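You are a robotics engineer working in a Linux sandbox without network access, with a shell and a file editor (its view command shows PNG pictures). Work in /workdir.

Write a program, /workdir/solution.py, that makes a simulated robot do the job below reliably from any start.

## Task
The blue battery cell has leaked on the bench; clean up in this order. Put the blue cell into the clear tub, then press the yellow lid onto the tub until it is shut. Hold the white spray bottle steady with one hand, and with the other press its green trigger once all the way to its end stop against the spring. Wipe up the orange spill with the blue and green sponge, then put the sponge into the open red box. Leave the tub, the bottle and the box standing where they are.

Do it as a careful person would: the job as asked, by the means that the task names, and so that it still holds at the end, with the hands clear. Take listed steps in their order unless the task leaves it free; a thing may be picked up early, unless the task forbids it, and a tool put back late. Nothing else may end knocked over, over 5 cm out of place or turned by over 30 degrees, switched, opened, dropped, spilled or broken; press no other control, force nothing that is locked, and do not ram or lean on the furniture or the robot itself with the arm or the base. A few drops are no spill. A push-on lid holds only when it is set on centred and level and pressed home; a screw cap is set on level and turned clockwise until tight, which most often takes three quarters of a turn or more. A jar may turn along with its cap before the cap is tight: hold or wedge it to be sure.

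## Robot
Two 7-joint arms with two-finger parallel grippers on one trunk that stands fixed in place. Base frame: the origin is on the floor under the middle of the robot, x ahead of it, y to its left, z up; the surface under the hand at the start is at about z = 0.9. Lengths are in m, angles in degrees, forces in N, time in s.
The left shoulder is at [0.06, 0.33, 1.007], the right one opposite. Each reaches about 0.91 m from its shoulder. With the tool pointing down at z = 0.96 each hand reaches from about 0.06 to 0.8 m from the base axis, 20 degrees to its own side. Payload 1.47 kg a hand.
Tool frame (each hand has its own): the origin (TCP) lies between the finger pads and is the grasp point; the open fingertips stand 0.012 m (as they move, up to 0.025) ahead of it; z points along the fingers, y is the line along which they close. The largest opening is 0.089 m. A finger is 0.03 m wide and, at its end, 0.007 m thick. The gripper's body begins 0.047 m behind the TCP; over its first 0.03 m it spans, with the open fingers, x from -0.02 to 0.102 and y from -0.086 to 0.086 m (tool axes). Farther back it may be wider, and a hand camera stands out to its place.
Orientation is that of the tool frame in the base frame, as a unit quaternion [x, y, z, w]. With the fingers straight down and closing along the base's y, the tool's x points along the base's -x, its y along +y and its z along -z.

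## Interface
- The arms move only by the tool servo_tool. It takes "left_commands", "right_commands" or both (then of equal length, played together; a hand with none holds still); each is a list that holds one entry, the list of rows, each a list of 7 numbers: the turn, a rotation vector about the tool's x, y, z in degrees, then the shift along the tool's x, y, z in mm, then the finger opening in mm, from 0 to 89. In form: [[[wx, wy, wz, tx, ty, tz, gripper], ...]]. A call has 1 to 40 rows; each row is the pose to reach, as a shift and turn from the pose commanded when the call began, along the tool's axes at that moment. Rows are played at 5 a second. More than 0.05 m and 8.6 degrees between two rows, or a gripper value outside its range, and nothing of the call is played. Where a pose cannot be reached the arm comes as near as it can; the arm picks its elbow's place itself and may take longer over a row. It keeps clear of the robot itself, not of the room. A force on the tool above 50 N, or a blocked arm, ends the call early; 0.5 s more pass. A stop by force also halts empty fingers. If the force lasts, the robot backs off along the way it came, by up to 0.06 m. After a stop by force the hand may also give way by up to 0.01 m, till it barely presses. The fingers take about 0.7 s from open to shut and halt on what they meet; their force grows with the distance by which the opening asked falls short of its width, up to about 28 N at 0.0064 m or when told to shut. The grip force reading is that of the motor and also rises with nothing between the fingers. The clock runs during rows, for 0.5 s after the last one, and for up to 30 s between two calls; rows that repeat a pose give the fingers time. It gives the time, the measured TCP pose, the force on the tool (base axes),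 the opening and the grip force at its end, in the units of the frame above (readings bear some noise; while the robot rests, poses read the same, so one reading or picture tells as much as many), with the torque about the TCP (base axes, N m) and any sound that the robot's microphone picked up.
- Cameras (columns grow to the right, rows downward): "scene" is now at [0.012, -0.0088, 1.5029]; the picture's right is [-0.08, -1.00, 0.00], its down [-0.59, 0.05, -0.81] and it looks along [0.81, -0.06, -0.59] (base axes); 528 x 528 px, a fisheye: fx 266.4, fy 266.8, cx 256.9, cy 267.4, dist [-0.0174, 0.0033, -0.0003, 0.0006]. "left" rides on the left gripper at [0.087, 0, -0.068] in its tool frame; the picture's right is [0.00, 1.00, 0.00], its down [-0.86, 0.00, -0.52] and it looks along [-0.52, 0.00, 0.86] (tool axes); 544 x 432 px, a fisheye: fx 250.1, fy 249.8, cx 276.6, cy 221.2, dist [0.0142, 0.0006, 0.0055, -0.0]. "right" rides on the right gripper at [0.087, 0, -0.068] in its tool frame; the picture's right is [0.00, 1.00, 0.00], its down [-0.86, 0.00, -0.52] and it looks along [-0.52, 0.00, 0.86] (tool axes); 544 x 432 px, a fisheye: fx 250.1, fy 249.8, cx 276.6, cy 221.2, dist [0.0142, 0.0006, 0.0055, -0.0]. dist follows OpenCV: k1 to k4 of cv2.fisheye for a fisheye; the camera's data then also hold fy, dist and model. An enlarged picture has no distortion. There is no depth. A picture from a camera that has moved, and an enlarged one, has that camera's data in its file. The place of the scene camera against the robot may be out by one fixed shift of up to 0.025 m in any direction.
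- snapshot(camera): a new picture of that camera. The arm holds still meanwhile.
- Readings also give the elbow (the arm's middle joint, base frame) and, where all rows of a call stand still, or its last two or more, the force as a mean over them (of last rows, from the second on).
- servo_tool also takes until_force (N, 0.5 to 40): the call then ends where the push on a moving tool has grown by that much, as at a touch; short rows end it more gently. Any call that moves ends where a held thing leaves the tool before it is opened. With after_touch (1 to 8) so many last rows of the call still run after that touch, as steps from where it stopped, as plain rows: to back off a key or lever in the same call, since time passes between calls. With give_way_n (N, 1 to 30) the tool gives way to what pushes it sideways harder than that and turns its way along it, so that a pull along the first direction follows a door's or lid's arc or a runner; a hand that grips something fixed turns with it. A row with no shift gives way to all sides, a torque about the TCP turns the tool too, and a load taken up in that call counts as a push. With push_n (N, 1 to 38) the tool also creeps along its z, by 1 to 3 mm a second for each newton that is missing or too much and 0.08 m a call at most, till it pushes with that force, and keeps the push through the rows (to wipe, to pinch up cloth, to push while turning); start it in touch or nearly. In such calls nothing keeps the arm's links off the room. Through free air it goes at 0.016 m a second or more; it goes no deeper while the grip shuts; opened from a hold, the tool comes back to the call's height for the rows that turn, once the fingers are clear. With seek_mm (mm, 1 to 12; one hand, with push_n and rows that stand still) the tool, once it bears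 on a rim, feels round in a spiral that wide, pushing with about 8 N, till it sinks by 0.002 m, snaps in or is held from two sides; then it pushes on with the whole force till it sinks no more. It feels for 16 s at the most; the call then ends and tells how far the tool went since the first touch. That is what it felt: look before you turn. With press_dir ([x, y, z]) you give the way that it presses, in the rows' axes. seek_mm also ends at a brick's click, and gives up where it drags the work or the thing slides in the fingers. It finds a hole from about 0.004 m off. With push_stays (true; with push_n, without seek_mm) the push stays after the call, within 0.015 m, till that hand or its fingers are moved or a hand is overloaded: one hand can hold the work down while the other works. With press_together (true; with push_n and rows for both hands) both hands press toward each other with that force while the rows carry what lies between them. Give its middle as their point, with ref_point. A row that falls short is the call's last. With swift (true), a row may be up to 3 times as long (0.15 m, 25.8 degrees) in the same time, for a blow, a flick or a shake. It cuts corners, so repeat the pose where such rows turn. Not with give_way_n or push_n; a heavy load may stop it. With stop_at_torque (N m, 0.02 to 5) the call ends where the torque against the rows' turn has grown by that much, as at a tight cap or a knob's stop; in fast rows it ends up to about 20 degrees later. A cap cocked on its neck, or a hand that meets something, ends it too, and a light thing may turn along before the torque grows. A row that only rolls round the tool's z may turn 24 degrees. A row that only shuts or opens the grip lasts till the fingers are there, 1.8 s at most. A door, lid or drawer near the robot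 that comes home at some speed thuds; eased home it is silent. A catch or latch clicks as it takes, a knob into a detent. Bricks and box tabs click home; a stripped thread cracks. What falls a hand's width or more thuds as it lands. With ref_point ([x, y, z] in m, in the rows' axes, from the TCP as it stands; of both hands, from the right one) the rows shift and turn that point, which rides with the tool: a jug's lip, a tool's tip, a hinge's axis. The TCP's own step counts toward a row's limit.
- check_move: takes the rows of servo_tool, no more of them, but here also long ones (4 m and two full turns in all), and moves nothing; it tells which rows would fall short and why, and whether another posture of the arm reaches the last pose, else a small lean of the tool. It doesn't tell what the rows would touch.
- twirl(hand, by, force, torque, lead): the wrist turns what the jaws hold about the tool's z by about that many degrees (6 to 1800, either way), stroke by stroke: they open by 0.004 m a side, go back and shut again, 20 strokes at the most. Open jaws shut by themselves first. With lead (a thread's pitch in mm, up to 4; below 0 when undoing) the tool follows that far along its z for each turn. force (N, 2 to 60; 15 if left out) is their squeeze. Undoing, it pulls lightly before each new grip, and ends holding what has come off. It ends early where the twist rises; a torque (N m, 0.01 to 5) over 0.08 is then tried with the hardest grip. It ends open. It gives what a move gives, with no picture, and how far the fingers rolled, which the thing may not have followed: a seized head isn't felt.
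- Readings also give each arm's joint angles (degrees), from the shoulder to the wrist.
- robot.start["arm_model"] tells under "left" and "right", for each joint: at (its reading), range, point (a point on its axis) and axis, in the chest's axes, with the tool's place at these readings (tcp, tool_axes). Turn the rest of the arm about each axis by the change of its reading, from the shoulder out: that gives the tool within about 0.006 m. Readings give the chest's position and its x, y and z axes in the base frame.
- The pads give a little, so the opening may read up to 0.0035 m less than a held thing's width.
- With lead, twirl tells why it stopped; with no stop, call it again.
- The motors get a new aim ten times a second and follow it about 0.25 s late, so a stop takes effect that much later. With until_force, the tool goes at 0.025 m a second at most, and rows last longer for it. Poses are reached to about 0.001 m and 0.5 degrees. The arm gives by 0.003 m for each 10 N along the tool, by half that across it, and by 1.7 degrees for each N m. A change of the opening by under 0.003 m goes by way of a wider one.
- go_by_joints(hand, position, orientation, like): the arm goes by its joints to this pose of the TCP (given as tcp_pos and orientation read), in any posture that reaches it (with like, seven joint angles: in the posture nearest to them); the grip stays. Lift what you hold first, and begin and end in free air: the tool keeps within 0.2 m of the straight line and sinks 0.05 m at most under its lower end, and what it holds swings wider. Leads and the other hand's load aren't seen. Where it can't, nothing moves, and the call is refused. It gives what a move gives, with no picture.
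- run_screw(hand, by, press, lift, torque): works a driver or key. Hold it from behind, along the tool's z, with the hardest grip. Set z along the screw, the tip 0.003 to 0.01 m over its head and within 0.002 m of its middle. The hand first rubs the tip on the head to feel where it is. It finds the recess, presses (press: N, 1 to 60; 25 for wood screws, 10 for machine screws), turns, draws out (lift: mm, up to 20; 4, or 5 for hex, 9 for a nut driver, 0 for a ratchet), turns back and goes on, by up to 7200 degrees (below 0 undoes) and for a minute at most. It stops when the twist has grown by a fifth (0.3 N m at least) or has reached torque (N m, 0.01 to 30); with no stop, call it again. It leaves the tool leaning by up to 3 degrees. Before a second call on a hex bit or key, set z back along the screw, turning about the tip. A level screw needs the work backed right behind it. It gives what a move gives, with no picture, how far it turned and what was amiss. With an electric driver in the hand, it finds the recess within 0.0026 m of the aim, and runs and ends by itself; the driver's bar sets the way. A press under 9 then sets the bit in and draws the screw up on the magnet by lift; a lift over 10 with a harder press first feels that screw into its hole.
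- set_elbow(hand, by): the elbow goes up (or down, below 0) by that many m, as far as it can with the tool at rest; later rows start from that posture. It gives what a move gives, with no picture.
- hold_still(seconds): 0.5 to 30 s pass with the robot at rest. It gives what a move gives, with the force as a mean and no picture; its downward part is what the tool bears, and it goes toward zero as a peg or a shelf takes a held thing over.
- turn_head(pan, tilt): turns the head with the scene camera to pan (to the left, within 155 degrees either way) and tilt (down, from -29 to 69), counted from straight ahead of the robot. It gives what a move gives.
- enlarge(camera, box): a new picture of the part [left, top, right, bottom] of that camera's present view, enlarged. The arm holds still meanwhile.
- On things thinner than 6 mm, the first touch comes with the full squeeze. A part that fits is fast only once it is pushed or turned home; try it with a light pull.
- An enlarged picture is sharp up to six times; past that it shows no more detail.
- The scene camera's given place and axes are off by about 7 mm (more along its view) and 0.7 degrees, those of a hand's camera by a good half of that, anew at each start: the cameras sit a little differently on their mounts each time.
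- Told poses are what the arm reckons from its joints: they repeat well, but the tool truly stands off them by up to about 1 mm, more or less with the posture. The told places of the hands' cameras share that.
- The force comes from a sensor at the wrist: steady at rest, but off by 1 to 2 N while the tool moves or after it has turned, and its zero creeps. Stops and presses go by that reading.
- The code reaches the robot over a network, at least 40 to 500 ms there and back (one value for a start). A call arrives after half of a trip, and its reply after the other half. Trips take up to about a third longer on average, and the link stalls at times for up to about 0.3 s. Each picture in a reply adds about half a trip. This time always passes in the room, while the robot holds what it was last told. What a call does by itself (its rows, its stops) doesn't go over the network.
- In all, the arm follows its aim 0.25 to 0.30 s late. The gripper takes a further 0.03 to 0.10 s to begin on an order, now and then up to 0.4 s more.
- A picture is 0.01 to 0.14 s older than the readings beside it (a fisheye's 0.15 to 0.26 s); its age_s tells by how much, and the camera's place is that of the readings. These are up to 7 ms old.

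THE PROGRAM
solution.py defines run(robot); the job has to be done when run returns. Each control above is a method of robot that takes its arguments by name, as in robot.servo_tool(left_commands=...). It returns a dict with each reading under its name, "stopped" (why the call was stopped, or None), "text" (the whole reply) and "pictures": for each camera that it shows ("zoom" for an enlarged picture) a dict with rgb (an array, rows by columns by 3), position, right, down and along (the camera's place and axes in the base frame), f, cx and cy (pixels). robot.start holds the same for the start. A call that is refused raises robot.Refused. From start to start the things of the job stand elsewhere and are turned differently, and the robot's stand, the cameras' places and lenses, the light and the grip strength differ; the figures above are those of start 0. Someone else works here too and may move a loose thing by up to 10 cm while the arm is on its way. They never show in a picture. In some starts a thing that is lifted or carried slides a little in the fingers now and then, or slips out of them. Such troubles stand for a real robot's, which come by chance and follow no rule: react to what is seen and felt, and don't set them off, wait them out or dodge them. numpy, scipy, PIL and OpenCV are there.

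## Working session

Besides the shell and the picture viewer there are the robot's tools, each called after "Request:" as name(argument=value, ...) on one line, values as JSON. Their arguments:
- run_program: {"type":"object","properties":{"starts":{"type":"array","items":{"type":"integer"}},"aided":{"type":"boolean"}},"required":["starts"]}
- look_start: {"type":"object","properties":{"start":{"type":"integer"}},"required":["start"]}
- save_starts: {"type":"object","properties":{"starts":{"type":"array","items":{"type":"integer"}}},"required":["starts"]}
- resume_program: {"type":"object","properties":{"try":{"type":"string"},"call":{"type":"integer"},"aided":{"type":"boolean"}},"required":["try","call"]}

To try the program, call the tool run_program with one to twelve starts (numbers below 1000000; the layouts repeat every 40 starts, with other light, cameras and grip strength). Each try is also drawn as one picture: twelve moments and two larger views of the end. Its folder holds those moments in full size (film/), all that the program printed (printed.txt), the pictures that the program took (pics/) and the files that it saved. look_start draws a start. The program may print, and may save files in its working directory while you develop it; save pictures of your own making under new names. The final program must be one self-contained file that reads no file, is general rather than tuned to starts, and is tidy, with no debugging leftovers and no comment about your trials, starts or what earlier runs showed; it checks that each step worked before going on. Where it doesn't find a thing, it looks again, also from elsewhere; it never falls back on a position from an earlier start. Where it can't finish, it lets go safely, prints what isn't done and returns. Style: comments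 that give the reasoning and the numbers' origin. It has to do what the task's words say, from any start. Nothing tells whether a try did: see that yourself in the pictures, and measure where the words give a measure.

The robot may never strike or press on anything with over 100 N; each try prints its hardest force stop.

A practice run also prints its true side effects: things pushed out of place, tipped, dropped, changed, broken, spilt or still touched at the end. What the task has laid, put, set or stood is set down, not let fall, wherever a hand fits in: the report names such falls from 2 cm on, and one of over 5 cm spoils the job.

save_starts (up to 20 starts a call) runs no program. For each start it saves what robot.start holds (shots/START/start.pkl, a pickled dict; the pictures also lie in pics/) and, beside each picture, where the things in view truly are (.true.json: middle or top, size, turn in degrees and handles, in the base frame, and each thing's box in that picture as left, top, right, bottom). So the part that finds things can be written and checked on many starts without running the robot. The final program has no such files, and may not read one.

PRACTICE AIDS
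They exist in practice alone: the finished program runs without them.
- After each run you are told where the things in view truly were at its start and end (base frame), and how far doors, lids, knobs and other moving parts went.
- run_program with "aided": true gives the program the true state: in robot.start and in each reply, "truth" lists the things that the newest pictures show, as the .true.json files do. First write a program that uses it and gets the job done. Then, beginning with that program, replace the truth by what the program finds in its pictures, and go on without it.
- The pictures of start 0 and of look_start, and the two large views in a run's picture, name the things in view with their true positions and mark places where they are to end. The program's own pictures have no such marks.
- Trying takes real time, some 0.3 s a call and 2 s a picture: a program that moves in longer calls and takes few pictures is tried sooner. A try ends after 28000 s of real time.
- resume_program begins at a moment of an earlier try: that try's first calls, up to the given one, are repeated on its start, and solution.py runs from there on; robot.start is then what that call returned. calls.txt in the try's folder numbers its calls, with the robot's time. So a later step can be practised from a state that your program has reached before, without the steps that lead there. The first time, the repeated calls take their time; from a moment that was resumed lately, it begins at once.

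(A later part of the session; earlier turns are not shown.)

```bash
cd /workdir && cat src/p00_head.py src/p10_geom.py src/p20_world.py src/p30_rig.py
```

```text
"""Clean up after a leaked battery cell: tub the cell, shut the tub, spray, wipe, bin the sponge."""
import cv2
import numpy as np
from scipy import ndimage
from scipy.optimize import least_squares
from scipy.sparse.csgraph import dijkstra
from scipy.spatial.transform import Rotation


class Trouble(Exception):
    """A step did not go as planned; the message says what was seen or felt."""


# ---------------------------------------------------------------- geometry

UP = np.array([0.0, 0.0, 1.0])
HANDS = ("left", "right")
OTHER = {"left": "right", "right": "left"}


def unit(v):
    v = np.asarray(v, float)
    return v / np.linalg.norm(v, axis=-1, keepdims=True)


def heading(az):
    """Level unit vector at an azimuth in degrees."""
    a = np.radians(az)
    return np.stack([np.cos(a), np.sin(a), 0.0 * a], -1)


def azimuth(v):
    v = np.asarray(v, float)
    return np.degrees(np.arctan2(v[..., 1], v[..., 0]))


def wrap(deg, period=360.0):
    return (deg + period / 2) % period - period / 2


def at_height(p, z):
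    return np.array([p[0], p[1], z])


def turn(axis, deg):
    """Rotation matrices about axis 0, 1 or 2, for one angle or an array of them."""
    a = np.radians(np.asarray(deg, float))
    i, j = (axis + 1) % 3, (axis + 2) % 3
    R = np.zeros(a.shape + (3, 3))
    R[..., axis, axis] = 1
    R[..., i, i] = R[..., j, j] = np.cos(a)
    R[..., j, i] = np.sin(a)
    R[..., i, j] = -np.sin(a)
    return R


def tool(az, tilt=0.0, roll=0.0):
    """Tool axes with the fingers leaning from straight down toward az. At roll 0 they close
    level and the camera hangs on the near, lower side; at roll 180 it rides on top."""
    return turn(2, az) @ turn(1, 180.0 - np.asarray(tilt, float)) @ turn(2, roll)


def apply(R, v):
    return np.einsum("...ij,...j->...i", R, v)


def grid(*axes):
    """Every combination of the given values, as one flat array per axis."""
    return [g.ravel() for g in np.meshgrid(*[np.asarray(a, float) for a in axes], indexing="ij")]


# ---------------------------------------------------------------- the arms

# The fingertips swing on 55 mm links: 12 mm ahead of the TCP when open, 25 mm at most.
def tip_ahead(opening):
    return -0.030 + np.sqrt(0.055 ** 2 - (opening / 2 - 0.009) ** 2)


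class Arm:
    """Kinematics of one arm, taken from the robot's own arm model. Joint angles are in degrees.
    Joints 1, 3, 5 and 7 roll about the stretched arm, joints 2, 4 and 6 bend it."""

    def __init__(self, model, chest):
        points, axes = np.array(model["point"]), unit(model["axis"])
        tcp = np.array(model["tcp"])
        for i, angle in enumerate(model["at"]):      # undo the readings: the arm stands straight up
            R = Rotation.from_rotvec(-angle * axes[i], degrees=True).as_matrix()
            points[i + 1:] = (points[i + 1:] - points[i]) @ R.T + points[i]
            axes[i + 1:] = axes[i + 1:] @ R.T
            tcp = R @ (tcp - points[i]) + points[i]
        self.shoulder = points[0] + chest
        self.sign = np.sign(axes.sum(1))
        self.upper, self.fore = points[3] - points[0], points[5] - points[3]
        self.wrist = tcp - points[5]
        self.low, self.high = np.array(model["range"]).T

    def frames(self, q):
        """Places and axes of the upper arm, the forearm, the wrist and the tool."""
        q = np.asarray(q, float) * self.sign
        R3 = turn(2, q[..., 0]) @ turn(1, q[..., 1]) @ turn(2, q[..., 2])
        elbow = self.shoulder + R3 @ self.upper
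        R4 = R3 @ turn(1, q[..., 3])
        wrist = elbow + R4 @ self.fore
        R6 = R4 @ turn(2, q[..., 4]) @ turn(1, q[..., 5])
        return [(self.shoulder + 0 * elbow, R3), (elbow, R4), (wrist, R6),
                (wrist + R6 @ self.wrist, R6 @ turn(2, q[..., 6] + 180))]

    def pose(self, q):
        return self.frames(q)[3]

    def solve(self, p, R, q7, bend, flip):
        """Joint angles (NaN where there are none) for TCP poses. Joint 7 fixes the elbow's
        place; bend and flip (+1 or -1) pick the branch at the wrist and at the shoulder."""
        R6 = R @ turn(2, -self.sign[6] * q7 - 180)
        reach = p - R6 @ self.wrist - self.shoulder
        a, b = np.linalg.norm(self.upper), np.linalg.norm(self.fore)
        straight = np.arctan2(self.upper[0], self.upper[2]) - np.arctan2(self.fore[0], self.fore[2])
        with np.errstate(invalid="ignore"):
            q4 = np.degrees(straight + np.arccos(((reach ** 2).sum(-1) - a * a - b * b) / (2 * a * b)))
            v4 = turn(1, -q4) @ self.upper + self.fore
            v6 = apply(np.swapaxes(R6, -1, -2), reach)
            q6 = np.degrees(bend * np.arccos(v4[..., 2] / np.hypot(v6[..., 0], v6[..., 2]))
                            - np.arctan2(v6[..., 0], v6[..., 2]))
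        q5 = azimuth(v4) - azimuth(apply(turn(1, q6), v6))
        R3 = R6 @ turn(1, -q6) @ turn(2, -q5) @ turn(1, -q4)
        q1 = np.degrees(np.arctan2(flip * R3[..., 1, 2], flip * R3[..., 0, 2]))
        q2 = flip * np.degrees(np.arccos(np.clip(R3[..., 2, 2], -1, 1)))
        q3 = np.degrees(np.arctan2(flip * R3[..., 2, 1], -flip * R3[..., 2, 0]))
        q = np.stack([q1, q2, q3, q4, q5, q6, self.sign[6] * q7 + 0 * q1], -1) * self.sign
        return wrap(q - 90.0 * (np.arange(7) == 3)) + 90.0 * (np.arange(7) == 3)

    def slack(self, q):
        """Degrees left to the nearest joint end; -1 where there is no solution."""
        return np.nan_to_num(np.minimum(q - self.low, self.high - q).min(-1), nan=-1.0)

    def follow(self, q, p, R):
        """The postures that least joint motion takes from q to the nearby poses p, R, as the
        servo does, and the miss in m (a radian counts as 0.3 m)."""
        q = np.array(q, float)
        for step in range(7):
            f = self.frames(q)
            miss = np.concatenate([p - f[3][0], 0.3 * Rotation.from_matrix(
                R @ np.swapaxes(f[3][1], -1, -2)).as_rotvec()], -1)
            if step == 6 or np.abs(miss).max() < 2e-4:
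                return q, np.linalg.norm(miss, axis=-1)
            axes = np.stack([UP + 0 * f[0][0], turn(2, q[..., 0] * self.sign[0])[..., 1], f[0][1][..., 2],
                             f[1][1][..., 1], f[1][1][..., 2], f[2][1][..., 1], f[2][1][..., 2]], -2)
            axes = axes * self.sign[:, None]
            arms = f[3][0][..., None, :] - np.stack([f[i][0] for i in (0, 0, 0, 1, 2, 2, 3)], -2)
            J = np.concatenate([np.cross(axes, arms), 0.3 * axes], -1)
            gram = np.swapaxes(J, -1, -2) @ J + 2e-5 * np.eye(6)
            q += np.clip(np.degrees((J @ np.linalg.solve(gram, miss[..., None]))[..., 0]), -20, 20)

# ---------------------------------------------------------------- room for the arms

def hand_spheres(opening):
    """Spheres (x, y, z, radius) that cover the hand, in tool axes. The body and the camera get
    5 mm to spare, the fingers none, since they have to come close to things."""
    tip, y = tip_ahead(opening), opening / 2
    half = [(0.0115, y + 0.0035, tip - 0.0035, 0.0035), (-0.0115, y + 0.0035, tip - 0.0035, 0.0035),
            (0.009, y + 0.006, tip - 0.017, 0.006), (-0.009, y + 0.006, tip - 0.017, 0.006),
            (0.006, y + 0.009, tip - 0.032, 0.009), (-0.006, y + 0.009, tip - 0.032, 0.009),
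            (0, y + 0.018, tip - 0.048, 0.017), (0, y + 0.026, tip - 0.064, 0.018),
            (0, 0.046 + y / 2, -0.084, 0.019), (0, 0.030, -0.070, 0.027), (0, 0.021, -0.103, 0.038)]
    middle = [(0, 0, -0.070, 0.027), (0, 0, -0.140, 0.049), (0, 0, -0.185, 0.052),
              (0.092, 0, -0.079, 0.026), (0.062, 0, -0.106, 0.016)]
    return np.array(half + [(x, -y, z, r) for x, y, z, r in half] + middle)


# Spheres round the upper arm, the forearm and the wrist, fitted to their outlines plus 1 cm.
LINK_SPHERES = [np.array([(0, 0, 0.10, 0.11), (0, 0, 0.20, 0.07)]),
                np.array([(0, 0, 0, 0.095), (-0.04, 0, 0.06, 0.095), (-0.0775, 0, 0.13, 0.07),
                          (-0.0775, 0, 0.20, 0.06), (-0.0775, 0, 0.27, 0.07)]),
                np.array([(0, 0, 0, 0.072), (-0.076, 0, -0.003, 0.068)])]
NO_LOAD = np.zeros((0, 4))


def placed(spheres, p, R):
    """Spheres given in a frame, as (..., n, 4) in the base frame."""
    centres = p[..., None, :] + spheres[:, :3] @ np.swapaxes(R, -1, -2)
    return np.concatenate([centres, np.broadcast_to(spheres[:, 3:], centres.shape[:-1] + (1,))], -1)


def gap(a, b):
    """Least distance between two sets of spheres."""
    d = np.linalg.norm(a[..., :, None, :3] - b[..., None, :, :3], axis=-1)
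    return (d - a[..., :, None, 3] - b[..., None, :, 3]).min((-1, -2))


class Solid:
    """A block with rounded upright edges (so also a cylinder); with a wall it is a tube."""

    def __init__(self, centre, axes, half, corner=0.0, wall=0.0):
        self.centre, self.axes, self.half = np.asarray(centre, float), axes, np.asarray(half, float)
        self.corner, self.wall = corner, wall

    def distance(self, P):
        q = np.abs((P - self.centre) @ self.axes) - self.half
        x, y, z = q[..., 0] + self.corner, q[..., 1] + self.corner, q[..., 2]
        side = np.hypot(np.maximum(x, 0), np.maximum(y, 0)) + np.minimum(np.maximum(x, y), 0) - self.corner
        if self.wall:
            side = np.abs(side + self.wall / 2) - self.wall / 2
        return np.hypot(np.maximum(side, 0), np.maximum(z, 0)) + np.minimum(np.maximum(side, z), 0)


def column(p, radius, bottom, top, wall=0.0):
    return Solid(at_height(p, (bottom + top) / 2), np.eye(3), (radius, radius, (top - bottom) / 2), radius, wall)


class Planner:
    """Finds postures and ways that keep clear of the named obstacles and of the robot itself."""

    def __init__(self, rig):
        self.rig = rig
        self.obstacles = {}
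        self.random = np.random.default_rng(0)
        # The head's pole, the plate that carries the arms, and each arm's own foot.
        self.trunk = [column((0, 0), 0.045, 0.0, 1.6), Solid((0, 0, 0.37), np.eye(3), (0.16, 0.45, 0.39))]
        self.trunk += [column(arm.shoulder, 0.07, 0.0, arm.shoulder[2] + 0.05) for arm in rig.arms.values()]

    def room(self, spheres, skip=(), more=()):
        """Least distance from the spheres to the obstacles."""
        solids = [s for name, group in self.obstacles.items() if name not in skip for s in group]
        d = np.full(spheres.shape[:-1], 1.0)
        for solid in solids + list(more):
            d = np.minimum(d, solid.distance(spheres[..., :3]))
        return (d - spheres[..., 3]).min(-1, initial=1.0)

    def body(self, hand, q, opening, load=NO_LOAD):
        """Spheres of the three links and of the hand with its load."""
        frames = self.rig.arms[hand].frames(q)
        return ([placed(s, *f) for s, f in zip(LINK_SPHERES, frames)]
                + [placed(np.vstack([hand_spheres(opening), load]), *frames[3])])

    def standing(self, hand):
        """Spheres of an arm as it stands now."""
        return np.concatenate(self.body(hand, self.rig.joints(hand), self.rig.opening[hand]))

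    def hand_room(self, p, R, opening, load=NO_LOAD, skip=(), other=None):
        """Room round a hand; skip names what its fingers and its load may touch."""
        own = hand_spheres(opening)
        fingers = own[:, 3] < 0.01
        near, rest = placed(np.vstack([own[fingers], load]), p, R), placed(own[~fingers], p, R)
        d = np.minimum(self.room(near, skip, self.trunk), self.room(rest, (), self.trunk))
        return d if other is None else np.minimum(d, gap(np.concatenate([near, rest], -2), other))

    def arm_room(self, hand, q, other):
        upper, fore, wrist, fist = self.body(hand, q, 0.089)
        fist = fist[..., fist.reshape(-1, *fist.shape[-2:])[0, :, 3] > 0.017, :]
        links = np.concatenate([fore, wrist], -2)
        d = np.minimum(self.room(upper[..., 1:, :], (), self.trunk[:1]), self.room(links, (), self.trunk))
        if other is not None:
            d = np.minimum(d, gap(np.concatenate([upper, links], -2), other))
        # The spheres are generous, so the arm may come 15 mm into its own.
        folded = np.minimum(gap(np.concatenate([wrist, fist], -2), upper), gap(fist, fore[..., :4, :]))
        return np.minimum(d, folded + 0.015)

    def postures(self, hand, p, R):
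        """All postures, 12 degrees of joint 7 apart, for each of the poses: pose index, angles."""
        q7, bend, flip = grid(np.arange(-162, 163, 12), (-1, 1), (-1, 1))
        arm = self.rig.arms[hand]
        q = arm.solve(p[:, None], R[:, None], q7, bend, flip)
        index, branch = np.nonzero(arm.slack(q) > 6)
        return index, q[index, branch]

    def strain(self, hand, q, room):
        """How awkward a posture is: little room, a joint near its end, a straight or low elbow."""
        arm = self.rig.arms[hand]
        return (np.maximum(0, 1 - room / 0.04) ** 2 + np.maximum(0, 1 - arm.slack(q) / 30) ** 2
                + np.maximum(0, 1 - (q[..., 3] - 23) / 25) ** 2
                + 2 * np.maximum(0, 1.15 - arm.frames(q)[1][0][..., 2]))

    def reach(self, hand, poses, opening, cost=0.0, load=NO_LOAD, skip=(), other="standing", keep=1, tries=250):
        """Picks among candidates, each a short run of straight moves. poses lists the run's
        (places, axes), the hardest to reach first. Gives (cost, candidate, postures along the
        run) for the best few."""
        arm = self.rig.arms[hand]
        other = self.standing(OTHER[hand]) if isinstance(other, str) else other
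        count = max(max(np.size(p) // 3, np.size(R) // 9) for p, R in poses)
        poses = [(np.broadcast_to(p, (count, 3)), np.broadcast_to(R, (count, 3, 3))) for p, R in poses]
        cost = np.broadcast_to(cost, count).astype(float)
        alive, room = np.nonzero(np.isfinite(cost))[0], np.ones(count)
        for p, R in poses:
            wrist = p[alive] - 0.247 * R[alive, :, 2] - arm.shoulder
            alive = alive[np.linalg.norm(wrist, axis=-1) < 0.725]      # arm 0.649 m, wrist offset 0.076 m
            room[alive] = np.minimum(room[alive], self.hand_room(p[alive], R[alive], opening, load, skip, other))
            alive = alive[room[alive] > 0]
        cost += np.maximum(0, 1 - room / 0.02) ** 2
        alive = alive[np.argsort(cost[alive], kind="stable")]
        found = []
        for chunk in np.split(alive, range(tries, len(alive), tries)):
            if len(chunk) and (len(found) < keep or cost[chunk[0]] < found[keep - 1][0] - 0.6):
                found += self._runs(hand, [(p[chunk], R[chunk]) for p, R in poses], cost[chunk], chunk, other, keep)
                found.sort(key=lambda f: f[0])
        return found[:keep]

    def _runs(self, hand, poses, cost, names, other, keep):
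        arm = self.rig.arms[hand]
        index, q = self.postures(hand, *poses[0])
        if not len(q):
            return []
        room = self.arm_room(hand, q, other)
        travel = np.linalg.norm(q - self.rig.joints(hand), axis=-1) / 500
        rank = np.where(room > 0, cost[index] + travel + self.strain(hand, q, room), np.inf)
        best = np.argsort(rank)[:400 + 4 * keep]
        best = best[np.isfinite(rank[best])]
        index, q, travel = index[best], q[best], travel[best]
        worst, run = self.strain(hand, q, room[best]), [q]
        for (p0, R0), (p1, R1) in zip(poses, poses[1:]):
            if not len(q):
                return []
            steps = int(np.linalg.norm(p1 - p0, axis=-1).max() / 0.06) + 1
            swing = Rotation.from_matrix(np.swapaxes(R0[index], -1, -2) @ R1[index]).as_rotvec()
            for s in np.arange(1, steps + 1) / steps:
                before = q
                q, miss = arm.follow(q, (p0 + s * (p1 - p0))[index], R0[index] @ Rotation.from_rotvec(s * swing).as_matrix())
                room = self.arm_room(hand, q, other)
                fine = (miss < 5e-4) & (room > 0) & (arm.slack(q) > 4) & (np.abs(q - before).max(-1) < 45)
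                worst = np.where(fine, np.maximum(worst, self.strain(hand, q, room)), np.inf)
            run.append(q)
        total, found = cost[index] + travel + worst, {}
        for i in np.argsort(total):
            if np.isfinite(total[i]) and len(found) < keep:
                found.setdefault(index[i], (total[i], names[index[i]], [q[i] for q in run]))
        return list(found.values())

    def way(self, hand, goal, load=NO_LOAD, start=None):
        """Postures between which the joints can go straight to the goal: the shortest way through
        random postures, each leg checked only when it is wanted."""
        arm, opening = self.rig.arms[hand], self.rig.opening[hand]
        start = self.rig.joints(hand) if start is None else start
        other = self.standing(OTHER[hand])

        def room(q):
            return np.minimum(self.hand_room(*arm.pose(q), opening, load, (), other), self.arm_room(hand, q, other))

        def passable(a, b):
            q = np.linspace(nodes[a], nodes[b], int(np.abs(nodes[a] - nodes[b]).max() / 2.5) + 3)
            p = arm.pose(q)[0]
            line = p[-1] - p[0] + 1e-9
            off = p - p[0] - np.clip((p - p[0]) @ line / (line @ line), 0, 1)[:, None] * line
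            # go_by_joints wants the tool within 0.2 m of the line and 0.05 m under its lower end at most.
            if np.linalg.norm(off, axis=1).max() > 0.15 or p[:, 2].min() < min(p[0, 2], p[-1, 2]) - 0.035:
                return False
            wanted = np.minimum(ends[0] + 0.1 * np.linalg.norm(p - tips[0], axis=1),
                                ends[1] + 0.1 * np.linalg.norm(p - tips[1], axis=1)) - 0.003
            return bool(np.all(room(q) > np.minimum(wanted, margin)))

        nodes, margin = np.array([start, goal]), 0.02
        ends, tips = room(nodes), arm.pose(nodes)[0]
        if passable(0, 1):
            return [goal]
        for spread, margin in ((15, 0.02), (35, 0.015), (60, 0.008)):
            # Raised and drawn-back copies of both ends are the likeliest stops; the rest is random.
            p, R = arm.pose(nodes[:2])
            shifts = [0.06 * UP, 0.14 * UP, 0.25 * UP, -0.07 * R[:, :, 2], 0.1 * (UP - R[:, :, 2])]
            eased = np.vstack([arm.follow(nodes[:2], p + shift, R)[0] for shift in shifts])
            pairs = eased[self.random.integers(len(eased), size=(2, 400))]
            share = self.random.random((400, 1))
            extra = np.vstack([eased, share * pairs[0] + (1 - share) * pairs[1] + self.random.normal(0, spread, (400, 7))])
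            extra = extra[(arm.slack(extra) > 5) & (room(extra) > margin)]
            nodes = np.vstack([nodes[:2], extra[:130]])
            length = np.linalg.norm((nodes[:, None] - nodes) * [1, 1, 1, 1, 0.6, 0.6, 0.4], axis=-1) + 25
            checked = set()
            for _ in range(350):
                total, before = dijkstra(length, indices=0, return_predecessors=True)
                if not np.isfinite(total[1]):
                    break
                chain = [1]
                while chain[0] != 0:
                    chain.insert(0, before[chain[0]])
                for a, b in zip(chain, chain[1:]):
                    if (a, b) not in checked and not passable(a, b):
                        length[a, b] = length[b, a] = 0      # no edge
                        break
                    checked.add((a, b))
                else:
                    return list(nodes[chain[1:]])
        raise Trouble(f"no clear way for the {hand} arm")

# ---------------------------------------------------------------- driving the robot

class Rig:
    """The robot's controls, in base-frame poses, with the latest readings."""

    def __init__(self, robot):
        self.robot, self.state = robot, robot.start
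        chest = np.array(robot.start["chest position"])
        self.arms = {h: Arm(robot.start["arm_model"][h], chest) for h in HANDS}
        self.opening = {h: min(0.089, robot.start[h + "_grip_width"]) for h in HANDS}
        self.aim = {h: self.pose(h) for h in HANDS}      # rows count from the commanded pose

    def call(self, name, **arguments):
        try:
            reply = getattr(self.robot, name)(**arguments)
        except self.robot.Refused as refusal:
            raise Trouble(f"{name} was refused: {refusal}") from None
        if "left_tcp_pos" in reply:
            self.state = reply
        return reply

    def pose(self, hand):
        return (np.array(self.state[hand + "_tcp_pos"]),
                Rotation.from_quat(self.state[hand + "_orientation"]).as_matrix())

    def joints(self, hand):
        return np.array(self.state[hand + "_joint angles"])

    def force(self, hand):
        return np.array(self.state[hand + "_force"])

    def width(self, hand):
        return self.state[hand + "_grip_width"]

    def rows(self, hand, poses, **options):
        """Plays up to 40 poses (place, axes, opening); tells why the call was stopped, if it was."""
        p0, R0 = self.aim[hand]
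        rows = [[*Rotation.from_matrix(R0.T @ R).as_rotvec(degrees=True).tolist(),
                 *(1000 * R0.T @ (p - p0)).tolist(), float(np.clip(1000 * g, 0, 89))] for p, R, g in poses]
        stopped = self.call("servo_tool", **{hand + "_commands": [rows]}, **options)["stopped"]
        self.opening[hand] = poses[-1][2]
        # After a stop, a push or a row that fell short the robot counts from where the hand is.
        strayed = np.linalg.norm(self.pose(hand)[0] - poses[-1][0]) > 0.004 + 4e-4 * np.linalg.norm(self.force(hand))
        self.aim[hand] = self.pose(hand) if stopped or strayed or "push_n" in options else poses[-1][:2]
        return stopped

    def glide(self, hand, *stops, opening=None, speed=0.15, rest=0, **options):
        """Straight moves through places or (place, axes), at five rows a second."""
        p0, R0 = self.aim[hand]
        opening = self.opening[hand] if opening is None else opening
        poses = []
        for stop in stops:
            p1, R1 = stop if isinstance(stop, tuple) else (stop, R0)
            swing = Rotation.from_matrix(R0.T @ R1).as_rotvec()
            n = int(max(np.linalg.norm(p1 - p0) * 5 / speed, np.degrees(np.linalg.norm(swing)) / 7)) + 1
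            poses += [(p0 + s * (p1 - p0), R0 @ Rotation.from_rotvec(s * swing).as_matrix(), opening)
                      for s in np.arange(1, n + 1) / n]
            p0, R0 = p1, R1
        poses += [(p0, R0, opening)] * rest
        for first in range(0, len(poses), 40):
            stopped = self.rows(hand, poses[first:first + 40], **options)
            if stopped:
                return stopped
        return None

    def move(self, hand, *stops, **options):
        """A glide that is expected to meet nothing."""
        stopped = self.glide(hand, *stops, **options)
        if stopped:
            raise Trouble(stopped)

    def fingers(self, hand, opening):
        """Sets the opening and waits for the fingers; gives the width that they came to."""
        self.rows(hand, [(*self.aim[hand], opening)])
        return self.width(hand)

    def swing(self, hand, q):
        """Goes to a posture by the joints."""
        p, R = self.arms[hand].pose(q)
        stopped = self.call("go_by_joints", hand=hand, position=p.tolist(),
                            orientation=Rotation.from_matrix(R).as_quat().tolist(), like=q.tolist())["stopped"]
        self.aim[hand] = self.pose(hand)
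        if stopped:
            raise Trouble(stopped)
```

```bash
cd /workdir && cat dev/xlib.py dev/e3.py dev/e4.py dev/e5.py dev/h.py dev/tab.py dev/xb.sh dev/out.sh dev/o1.py dev/o2.py dev/lib0.py dev/mont.py
```

```text
import time
np.set_printoptions(precision=4,suppress=True,linewidth=170)
def project(pic,P):
    d=np.atleast_2d(P)-pic['position']; x=d@pic['right'];y=d@pic['down'];z=d@pic['along']
    if pic.get('model')=='fisheye':
        r=np.hypot(x,y)+1e-12; th=np.arctan2(r,z); k=pic['dist']; t2=th*th
        s=th*(1+t2*(k[0]+t2*(k[1]+t2*(k[2]+t2*k[3]))))/r
    else: s=1/z
    return np.column_stack([pic['cx']+pic['f']*x*s,pic['cy']+pic.get('fy',pic['f'])*y*s])
class X(Rig):
    def __init__(s,robot):
        if 'arm_model' not in robot.start: robot.start['arm_model']=ARM0
        super().__init__(robot); s.T={}; s.upd(robot.start); s.plan=Planner(s); s.n=0; s.last={}
    def upd(s,r):
        for t in r.get('truth') or []:
            if t['name']=='battery cell' and 0.9075<t['foot_top_z'][0]<0.9085 and t['centre'][0]>0.8: continue
            s.T[t['name']]=t
    def call(s,name,**a):
        r=super().call(name,**a); s.upd(r); s.n+=1
        h=a.get('hand') or ('left' if 'left_commands' in a else 'right' if 'right_commands' in a else None)
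        if h and h+'_tcp_pos' in r:
            extra=[l for l in r['text'].split('\n') if not l.startswith(('t:','left_','right_','chest','head','left joints','right joints','stopped in'))]
            print(s.n,name[:5],h[0],r['t'],r[h+'_tcp_pos'],'F',r[h+'_force'],'T',r[h+'_wrist_torque'],'w',r[h+'_grip_width'],r[h+'_finger_force'],'q',r[h+'_joint angles'],(r['stopped'] or '')[:110],*extra,flush=True)
        return r
    def see(s,cam,name=None,P=None,half=100):
        r=s.call('snapshot',camera=cam); pic=r['pictures'][cam]
        if name: t=s.T[name]; print('   ',name,t['centre'],t.get('yaw'),'tilt',t.get('tilt'),t.get('foot_top_z'),t.get('now'))
        if P is not None:
            u,v=project(pic,P)[0]; H,W=pic['rgb'].shape[:2]; u=min(max(u,half),W-half); v=min(max(v,half),H-half)
            s.call('enlarge',camera=cam,box=[int(u-half),int(v-half),int(u+half),int(v+half)])
        return pic
    def at(s,n): return np.array(s.T[n]['centre'])
    def go(s,h,q,load=NO_LOAD):
        w=s.plan.way(h,q,load)
        for x in w: s.swing(h,x); print('    dq',np.round(s.joints(h)-x,1),'dp',np.round(1000*(s.pose(h)[0]-s.arms[h].pose(x)[0]),1))
    def goto(s,h,p,R,load=NO_LOAD):
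        f=s.plan.reach(h,[(p,R)],s.opening[h],load=load); s.go(h,f[0][2][0],load); return f[0][1]
    def world1(s,edge=0.3):
        O=s.plan.obstacles
        O['bench']=[Solid((edge+0.4,0.15,0.88),np.eye(3),(0.4,0.7,0.02)),Solid((edge+0.4,0.15,0.5),np.eye(3),(0.38,0.7,0.36))]
        O['far']=[Solid((edge+0.6,0.15,0.9),np.eye(3),(0.2,0.7,0.08)),Solid((edge+0.48,-0.22,0.9),np.eye(3),(0.12,0.12,0.13))]
        O['tub']=[column(s.at('sample tub'),0.049,0.9,0.982,0.004)]
        O['bottle']=[column(s.at('spray bottle'),0.056,0.9,1.17)]
        O['cell']=[column(s.at('battery cell'),0.01,0.9,0.965)]
ARM0={'left': {'at': [84.03, -27.58, -33.04, 80.68, -17.29, 121.78, -135.28], 'range': [[-175.0, 175.0], [-116.0, 118.0], [-175.0, 175.0], [-3.0, 181.0], [-175.0, 175.0], [-95.0, 178.0], [-175.0, 175.0]], 'point': [[0.06, 0.33, 0.0], [0.06, 0.33, 0.0], [0.0459, 0.4649, 0.2597], [0.0784, 0.4291, 0.2801], [0.2737, 0.2678, 0.5233], [0.2737, 0.2678, 0.5233], [0.3277, 0.2144, 0.4263]], 'axis': [[0.0, 0.0, -1.0], [0.9946, 0.1041, 0.0], [0.0482, -0.4605, -0.8864], [0.7834, 0.5679, -0.2525], [-0.6037, 0.5987, -0.5265], [0.7041, 0.7101, 0.0002], [0.0, -0.0004, 1.0]], 'slides': [False, False, False, False, False, False, False], 'tcp': [0.3277, 0.2144, 0.2765], 'tool_axes': [[-1.0, 0.0005, 0.0], [0.0005, 1.0, 0.0004], [0.0, 0.0004, -1.0]]}, 'right': {'at': [37.97, -9.16, 4.37, 68.77, 0.68, 120.45, -137.32], 'range': [[-175.0, 175.0], [-116.0, 118.0], [-175.0, 175.0], [-3.0, 181.0], [-175.0, 175.0], [-95.0, 178.0], [-175.0, 175.0]], 'point': [[0.06, -0.33, 0.0], [0.06, -0.33, 0.0], [0.0232, -0.3587, 0.2893], [0.0615, -0.3237, 0.2976], [0.2492, -0.1491, 0.5376], [0.2492, -0.1491, 0.5376], [0.3051, -0.0979, 0.4405]], 'axis': [[0.0, 0.0, 1.0], [-0.6153, 0.7883, 0.0], [-0.1255, -0.0979, 0.9872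], [-0.6728, 0.7397, -0.0121], [0.6342, 0.5851, 0.5054], [-0.6772, 0.7358, -0.002], [0.0002, -0.0025, -1.0]], 'slides': [False, False, False, False, False, False, False], 'tcp': [0.3052, -0.0983, 0.2907], 'tool_axes': [[-1.0, 0.0009, -0.0002], [0.0009, 1.0, -0.0025], [0.0002, -0.0025, -1.0]]}}
def pinchplan(x,edge=0.3):
    ys,az,roll=grid(np.arange(-0.05,0.6,0.05),np.arange(-60,61,15),(90,-90))
    R=tool(az,88,roll); c=np.stack([0*ys+edge+0.015,ys,0*ys+0.9045],1)
    p=c-heading(az)*(0.053-0.014+0.025)
    t=time.time()
    f=x.plan.reach('left',[(p,R),(p-R[...,2]*0.05,R)],0.03,cost=abs(ys-0.3)*1.0,keep=8,skip=('bench',))
    for c_,i,q in f: print(round(c_,2),ys[i],az[i],roll[i],np.round(q[0]))
    print(time.time()-t)
    i=f[0][1]
    return c[i],az[i],R[i],f[0][2]
def run(robot):
    x=X(robot); x.world1(); h='left'; O=x.plan.obstacles
    c,az,R,q=pinchplan(x)
    lid=x.at('tub lid'); d=unit(at_height(c-lid,0))
    w=0.07; z=0.9025+tip_ahead(w); back=0.014+np.sqrt(0.053**2-0.035**2)
    Rp=tool(azimuth(-d))
    x.fingers(h,w)
    x.goto(h,at_height(lid-d*(back+0.012),0.96),Rp)
    x.see(h,'tub lid')
    x.move(h,at_height(lid-d*(back+0.012),z),speed=0.08)
    x.move(h,at_height(c-d*back,z),speed=0.06)
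    x.move(h,at_height(c-d*(back+0.01),z+0.005),at_height(c-d*(back+0.01),1.0))
    x.see(h,'tub lid'); lid=x.at('tub lid')
    O['lid']=[column(lid,0.053,0.9,0.91)]
    x.fingers(h,0.03)
    p=at_height(lid,0.9047)-heading(az)*(0.053-0.012+0.025)
    x.go(h,q[1])
    x.move(h,(p-R[:,2]*0.03,R),p,speed=0.06)
    x.see(h,'tub lid',lid,120)
    x.fingers(h,0.0)
    x.see(h,'tub lid',lid,120)
    x.move(h,p+0.1*UP,speed=0.1)
    x.see(h,'tub lid',lid+0.1*UP,120)
    del O['lid']
    p1,R1=x.pose(h); rel=R1.T@(x.at('tub lid')-p1); Rl=R.T; print('rel',rel)
    tub=x.at('sample tub')
    azs=np.arange(-60,61,10.)
    Rt=tool(azs,80,90)
    pt=at_height(tub,1.0)-Rt@rel
    load=np.array([[*rel,0.01]])
    f=x.plan.reach(h,[(pt,Rt),(pt+0.04*UP,Rt)],0.01,load=load); i=f[0][1]; print(azs[i])
    x.go(h,f[0][2][1],load)
    x.see(h,'tub lid',tub,120)
    x.call('turn_head',pan=20,tilt=45); x.see('scene',None,tub,44)
    x.move(h,pt[i]+heading(azs[i])*0.003)
    x.glide(h,pt[i]+heading(azs[i])*0.003-0.02*UP,speed=0.01,until_force=2)
    x.see(h,'tub lid',tub+0.04*UP,120);x.see('scene',None,tub,44)
def run(robot):
    print(list(robot.start)); 
    x=X(robot); h='left'; O=x.plan.obstacles
    x.opening[h]=0.0
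    tub=np.array([0.614,0.264,0.941])
    p,R=x.pose(h)
    x.rows(h,[(p+0.002*UP,R,0.015)]*2)
    x.see(h,'tub lid',tub+0.04*UP,120)
    x.move(h,p+0.002*UP-R[:,2]*0.022,speed=0.015)
    x.see(h,'tub lid',tub+0.04*UP,120);x.see('scene','sample tub',tub,44)
    x.move(h,p+0.05*UP-R[:,2]*0.04)
    O['bench']=[Solid((0.7,0.15,0.88),np.eye(3),(0.4,0.7,0.02))]; O['tub']=[column(tub,0.055,0.9,0.995)]
    x.fingers(h,0.0)
    c=x.at('tub lid')
    x.goto(h,at_height(c,1.04),tool(0))
    x.glide(h,at_height(c,1.0),speed=0.02,until_force=3)
    p,R=x.pose(h)
    for k in range(1,7):
        x.glide(h,p-0.002*k*UP,speed=0.01,rest=2)
        if k%2==0: x.see(h,'tub lid')
    x.move(h,at_height(c,1.06))
    x.see(h,'tub lid',tub+0.04*UP,120);x.see('scene','sample tub',tub,44)
def bottle(x):
    x.world1(); O=x.plan.obstacles
    t=x.T['spray bottle']; o=at_height(t['centre'],0.9); f=-heading(t['yaw']); s=np.cross(UP,f); B=turn(2,t['yaw'])
    O['bottle']=[Solid(o+0.07*UP,B,(0.05,0.03,0.07),0.025),column(o,0.02,0.9,1.13),Solid(o+0.255*UP,B,(0.055,0.014,0.015)),Solid(o+0.22*UP+0.038*f,B,(0.007,0.007,0.022))]
    # side, top and front views
    for h,cam,tg in [('right',o-s*0.22+0.22*UP,0.2),('left',o+f*0.2+0.22*UP,0.2),('right',o+0.42*UP,0.2)]:
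        along=unit(o+tg*UP-cam+[1e-4,0,0]); rolls=np.arange(0,360,20.)
        Rc=tool(azimuth(along),np.degrees(np.arccos(-along[2])),rolls); R=Rc@turn(1,31.2); p=cam-R@np.array([0.087,0,-0.068])
        try:
            x.goto(h,p,R); x.see(h,None,o+0.21*UP,75)
            if cam[2]<1.3: x.see(h,None,o+0.1*UP,130)
        except Exception as e: print('view',repr(e))
    x.fingers('right',0.06)
    roll,tilt=grid((0,180),(-20,0,20,40)); R=tool(azimuth(f),tilt,roll); p=o-0.015*f+0.255*UP
    g=x.plan.reach('right',[(p,R),(p-R[...,2]*0.06,R)],0.06,cost=abs(tilt)/100,skip=('bottle',))[0]; R=R[g[1]]
    x.go('right',g[2][1]); x.move('right',(p,R),speed=0.06); x.see('right','spray bottle',p,120)
    x.fingers('right',0); x.see('right','spray bottle')
    x.fingers('left',0)
    daz,tilt,roll=grid((-30,-15,0,15,30),(60,75,90),(90,-90)); R=tool(azimuth(-f)+daz,tilt,roll); c=o+0.046*f+0.209*UP; p=c-R[...,2]*0.0245
    g=x.plan.reach('left',[(p-0.016*f,R),(p+0.04*f,R)],0.0,cost=abs(daz)/50,skip=('bottle',))[0]; i=g[1]; print(daz[i],tilt[i],roll[i]); R=R[i]; p=p[i]
    x.go('left',g[2][1]); x.see('left',None,c,100); x.call('turn_head',pan=-28,tilt=35)
    x.move('left',(p+0.006*f,R),speed=0.05)
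    for k in range(0,14):
        st=x.glide('left',p-0.0025*k*f,speed=0.02,rest=2); F=x.force('left')@f
        print('   travel',round((p-x.pose('left')[0])@f*1000,1),'F',round(F,1),'holder',x.force('right'),x.pose('right')[0])
        if k%2==0 or F>22: x.see('left','spray bottle trigger')
        if st or F>22: break
    x.see('left','spray bottle',c,100); x.see('scene',None,c,50)
    x.move('left',p+0.04*f,speed=0.05); x.see('left','spray bottle')
    x.fingers('right',0.06); p,R=x.pose('right'); x.move('right',p-R[:,2]*0.06); x.see('scene','spray bottle',o+0.1*UP,90)
def wipe(x):
    x.world1(x.at('tub lid')[0]-0.12); O=x.plan.obstacles; h='right'; del O['far']; Fw=4 if x.at('tub lid')[0]>0.4 else 1.5
    t=x.T['cleaning sponge']; print(t); C=np.array(t['corners']); c=x.at('cleaning sponge'); e=C[1]-C[0]
    if np.linalg.norm(e[:2])<0.075: e=C[2]-C[1]
    az=azimuth(e)
    x.goto('right',np.array([0.25,-0.45,1.25]),tool(np.arange(-60,30,15.))); x.call('turn_head',pan=0,tilt=45)
    rgb=None
    x.goto('left',np.array([0.25,0.45,1.25]),tool(np.arange(-30,60,15.)))
    pic=x.see('scene'); rgb=pic['rgb'].astype(int)
    XX,YY=np.meshgrid(np.arange(0.3,0.8,0.002),np.arange(-0.3,0.3,0.002)); P=np.stack([XX.ravel(),YY.ravel(),0*XX.ravel()+0.9],1); uv=np.round(project(pic,P)).astype(int); col=rgb[uv[:,1],uv[:,0]]
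    m=(col[:,0]>col[:,1]+15)&(col[:,1]>col[:,2]+15)&(col[:,0]<1.7*col[:,1]); sp=np.median(P[m],0); print('spill',sp,m.sum())
    R=tool(az+np.array([0,180.]),0); p=at_height(c,0.9+0.012+0.016)
    g=x.plan.reach(h,[(p,R),(p+0.07*UP,R)],0.085)[0]; R=R[g[1]]
    x.fingers(h,0.085); x.go(h,g[2][1]); x.see(h,None,c,110); x.move(h,(p,R),speed=0.08)
    x.fingers(h,0.05); x.fingers(h,0.0)
    x.move(h,p+0.05*UP); x.see(h,None,c+0.05*UP,110); print(x.T['cleaning sponge'])
    x.move(h,at_height(sp+[0.0,0.0,0],0.98)); x.see(h,None,sp,110)
    a=at_height(sp+[0.0,0.08,0],0.945); x.move(h,a)
    x.glide(h,a-0.03*UP,speed=0.02,until_force=Fw); z=x.pose(h)[0][2]-Fw/2000
    x.glide(h,at_height(a,z-0.002),rest=3)
    x.glide(h,at_height(sp+[0,-0.08,0],z-0.002),speed=0.08)
    x.see('scene',None,sp,44); print(x.T['cleaning sponge'])
    x.glide(h,at_height(sp+[0,0.08,0],z-0.002),speed=0.08)
    x.see('scene',None,sp,44)
    x.glide(h,at_height(sp+[0.02,0.08,0],z),at_height(sp+[0.02,-0.08,0],z),speed=0.08,push_n=6)
    x.see('scene',None,sp,44)
    x.move(h,at_height(sp+[0.0,0,0],1.02)); x.see(h,None,sp,110); print(x.T['cleaning sponge'])
    print([t['name'] for t in x.call('snapshot',camera='scene')['truth']])
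def run(robot):
    x=X(robot)
    (bottle if abs(x.at('spray bottle')[0]-0.485)<0.002 else wipe)(x)
import numpy as np, cv2, pickle, json, glob, os, sys, time
from scipy.spatial.transform import Rotation
np.set_printoptions(precision=4,suppress=True,linewidth=170)
def start(s): return pickle.load(open(f'/workdir/shots/{s}/start.pkl','rb'))
def loadpic(f):
    p=json.load(open(f[:-4]+'.json')); p={k:(np.array(v) if isinstance(v,list) else v) for k,v in p.items()}; p['rgb']=cv2.imread(f)[...,::-1].copy(); return p
def truth(s):
    T={}
    for f in glob.glob(f'/workdir/shots/{s}/pics/*.true.json'):
        for t in json.load(open(f))['things']:
            if t['name']=='battery cell' and t['foot_top_z'][0]>0.904: continue
            T[t['name']]=t
    return T
STARTS=[s for s in range(40) if s!=13]
import json,glob,pickle,os
import numpy as np
for s in range(40):
    if not os.path.exists(f'shots/{s}'): continue
    T={}
    for f in glob.glob(f'shots/{s}/pics/*.true.json'):
        for t in json.load(open(f))['things']:
            T.setdefault(t['name'],{})[tuple(t['centre'])]=t
    d=pickle.load(open(f'shots/{s}/start.pkl','rb'))
    print('==',s,d['left_tcp_pos'],d['right_tcp_pos'],d['head pan, tilt'],d['chest position'])
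    for n,v in sorted(T.items()):
        for c,t in v.items():
            if n=='battery cell' and t['foot_top_z'][0]-0.004>min(x['foot_top_z'][0] for x in v.values()): continue
            if n in('reject box lid','spray bottle trigger'): continue
            print('   ',n,c,t.get('size'),t.get('yaw'),t.get('tilt'),t.get('foot_top_z',t.get('top_z')))
cd /workdir; cat src/p00_head.py src/p10_geom.py src/p20_world.py src/p30_rig.py dev/xlib.py $1 > solution.py; python3 -c "import ast;ast.parse(open('/workdir/solution.py').read())"
d=$(ls -d /workdir/runs/* | tail -1); [ -n "$1" ] && d=$(ls -d /workdir/runs/$1* | tail -1); echo $d; cat $d/printed.txt | sed 's/ q \[[^]]*\]//; s/stop None \[\]//' | cut -c1-${2:-220}
from h import *
from lib0 import project
from mont import mont
def ortho(pic,x0=0.1,x1=1.15,y0=-0.75,y1=0.85,res=0.002,z=0.9):
    X,Y=np.meshgrid(np.arange(x1,x0,-res),np.arange(y1,y0,-res),indexing='ij')
    uv=project(pic,np.stack([X.ravel(),Y.ravel(),0*X.ravel()+z],1)).astype(np.float32).reshape(*X.shape,2)
    im=cv2.remap(pic['rgb'][...,::-1],uv[...,0],uv[...,1],cv2.INTER_LINEAR)
    for x in np.arange(0,1.2,.1): cv2.putText(im,'%.1f-'%x,(0,int((x1-x)/res)+4),0,.4,(0,0,255))
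    for y in np.arange(-.7,.9,.1): cv2.putText(im,'|%.1f'%y,(int((y1-y)/res)-1,im.shape[0]-5),0,.4,(0,0,255))
    for x in np.arange(0,1.2,.1):
        for y in np.arange(-.7,.9,.1): cv2.circle(im,(int((y1-y)/res),int((x1-x)/res)),1,(0,0,255),-1)
    return im
if __name__=='__main__':
    mont([ortho(start(s)['pictures'][c]) for s,c in [(1,'scene'),(1,'left'),(1,'right'),(21,'scene'),(21,'right'),(0,'right')]],'m.png',2)
from h import *
exec(open('../src/p10_geom.py').read())
from lib0 import project
from mont import mont
def plane(pic,o,ex,ey,a0,a1,b0,b1,res,step=0.02):
    A,Bb=np.meshgrid(np.arange(a0,a1,res),np.arange(b1,b0,-res))
    uv=project(pic,o+A.reshape(-1,1)*ex+Bb.reshape(-1,1)*ey).astype(np.float32).reshape(*A.shape,2)
    im=cv2.remap(pic['rgb'][...,::-1],uv[...,0],uv[...,1],cv2.INTER_CUBIC)
    for a in np.arange(np.ceil(a0/step)*step,a1,step):
        cv2.putText(im,'%d'%round(a*1000),(int((a-a0)/res)-8,im.shape[0]-5),0,.35,(0,0,255))
        for b in np.arange(np.ceil(b0/step)*step,b1,step):
            cv2.putText(im,'%d'%round(b*1000),(0,int((b1-b)/res)+4),0,.35,(0,0,255))
            cv2.circle(im,(int(round((a-a0)/res)),int(round((b1-b)/res))),1,(0,0,255),-1)
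    return im
if __name__=='__main__':
    t=truth(1)['spray bottle']; o=at_height(t['centre'],0.9)
    ims=[plane(loadpic('../runs/003_start1/pics/'+f),o,heading(t['yaw']),UP,-.09,.09,-.01,.29,.0004) for f in ('016_zoom.png','015_right.png')]
    ims.append(plane(loadpic('../runs/003_start1/pics/020_zoom.png'),o,heading(t['yaw']-90),UP,-.09,.09,-.01,.29,.0004))
    mont(ims,'m.png',3)
import numpy as np, cv2, time, pickle, json
from scipy.spatial.transform import Rotation as Rot
np.set_printoptions(precision=4,suppress=True,linewidth=150)
def unit(v):
    v=np.asarray(v,float); return v/np.linalg.norm(v)
def frame(z,y):
    z=unit(z); y=np.asarray(y,float); y=unit(y-z*(y@z)); return np.column_stack([np.cross(y,z),y,z])
def tool(az,tilt=0,roll=0):
    """fingers lean by tilt from straight down toward azimuth az; camera on the upper side when roll=180"""
    a,t=np.radians(az),np.radians(tilt)
    z=np.array([np.cos(a)*np.sin(t),np.sin(a)*np.sin(t),-np.cos(t)])
    return frame(z,[-np.sin(a),np.cos(a),0])@Rot.from_euler('z',roll,degrees=True).as_matrix()
class B:
    def __init__(s,robot):
        s.r=robot; s.last=robot.start; s.grip={h:robot.start[h+'_grip_width']*1000 for h in('left','right')}; s.n=0
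        s.truth={}; s.upd(robot.start)
    def upd(s,r):
        if 'left_tcp_pos' in r: s.last=r
        tr=r.get('truth')
        if tr:
            for t in (tr['things'] if isinstance(tr,dict) and 'things' in tr else tr):
                if t['name']=='battery cell' and t['foot_top_z'][0]>0.9075 and t['foot_top_z'][0]<0.909: continue
                s.truth[t['name']]=t
        return r
    def pose(s,h): return np.array(s.last[h+'_tcp_pos']),Rot.from_quat(s.last[h+'_orientation']).as_matrix()
    def rows(s,h,p,R,g,step=0.04,astep=8):
        p0,R0=s.pose(h); d=R0.T@(np.array(p)-p0); w=Rot.from_matrix(R0.T@R).as_rotvec(degrees=True)
        n=int(max(1,np.ceil(np.linalg.norm(d)/step),np.ceil(np.linalg.norm(w)/astep))); n=min(n,40)
        return [[*(w*k/n),*(d*1000*k/n),g] for k in range(1,n+1)]
    def move(s,h,p=None,R=None,g=None,step=0.04,hold=0,tag='',**kw):
        p0,R0=s.pose(h); p=p0 if p is None else p; R=R0 if R is None else R
        if g is not None: s.grip[h]=g
        rows=s.rows(h,p,R,min(89,s.grip[h]),step); rows=(rows+[rows[-1]]*hold)[:40]
        t=time.time()
        r=s.upd(s.r.servo_tool(**{h+'_commands':[[[float(x) for x in w] for w in rows]]},**kw))
        s.show(h,r,tag,p); return r
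    def show(s,h,r,tag='',p=None):
        print(tag,h,'t',r['t'],'p',r[h+'_tcp_pos'],'err',None if p is None else np.round((np.array(r[h+'_tcp_pos'])-p)*1000,1),'F',r[h+'_force'],'T',r[h+'_wrist_torque'],'w',r[h+'_grip_width'],r[h+'_finger_force'],'q',r[h+'_joint angles'],'stop',r['stopped'],[ (k,v) for k,v in r.items() if 'sound' in k or 'hear' in k],flush=True)
    def goj(s,h,p,R,like=None):
        kw={} if like is None else {'like':[float(x) for x in like]}
        try:
            r=s.upd(s.r.go_by_joints(hand=h,position=[float(x) for x in p],orientation=[float(x) for x in Rot.from_matrix(R).as_quat()],**kw)); s.show(h,r,'goj',p); return r
        except s.r.Refused as e: print('refused',e)
def project(pic,P):
    d=np.atleast_2d(P)-pic['position']; x=d@pic['right'];y=d@pic['down'];z=d@pic['along']
    if pic.get('model')=='fisheye':
        r=np.hypot(x,y)+1e-12; th=np.arctan2(r,z); k=pic['dist']; t2=th*th
        s=th*(1+t2*(k[0]+t2*(k[1]+t2*(k[2]+t2*k[3]))))/r
    else: s=1/z
    return np.column_stack([pic['cx']+pic['f']*x*s,pic['cy']+pic.get('fy',pic['f'])*y*s])
def zoom(b,cam,pic,P,half):
    u,v=project(pic,P)[0]
    H,W=pic['rgb'].shape[:2]; u=min(max(u,half),W-half); v=min(max(v,half),H-half)
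    return b.upd(b.r.enlarge(camera=cam,box=[int(u-half),int(v-half),int(u+half),int(v+half)]))
import sys,cv2,numpy as np
def mont(files,out,cols=3,scale=1.0,labels=None):
    ims=[cv2.imread(f) if isinstance(f,str) else f for f in files]
    ims=[cv2.resize(i,None,fx=scale,fy=scale,interpolation=cv2.INTER_AREA if scale<1 else cv2.INTER_CUBIC) for i in ims]
    h=max(i.shape[0] for i in ims);w=max(i.shape[1] for i in ims)
    rows=(len(ims)+cols-1)//cols
    M=np.zeros((rows*h,cols*w,3),np.uint8)
    for k,i in enumerate(ims):
        r,c=divmod(k,cols);M[r*h:r*h+i.shape[0],c*w:c*w+i.shape[1]]=i
        l=labels[k] if labels else (files[k][-28:] if isinstance(files[k],str) else str(k))
        cv2.putText(M,l,(c*w+3,r*h+14),0,0.45,(0,0,0),3);cv2.putText(M,l,(c*w+3,r*h+14),0,0.45,(0,255,255),1)
    cv2.imwrite(out,M)
if __name__=='__main__':
    mont(sys.argv[4:],sys.argv[1],int(sys.argv[2]),float(sys.argv[3]))
```

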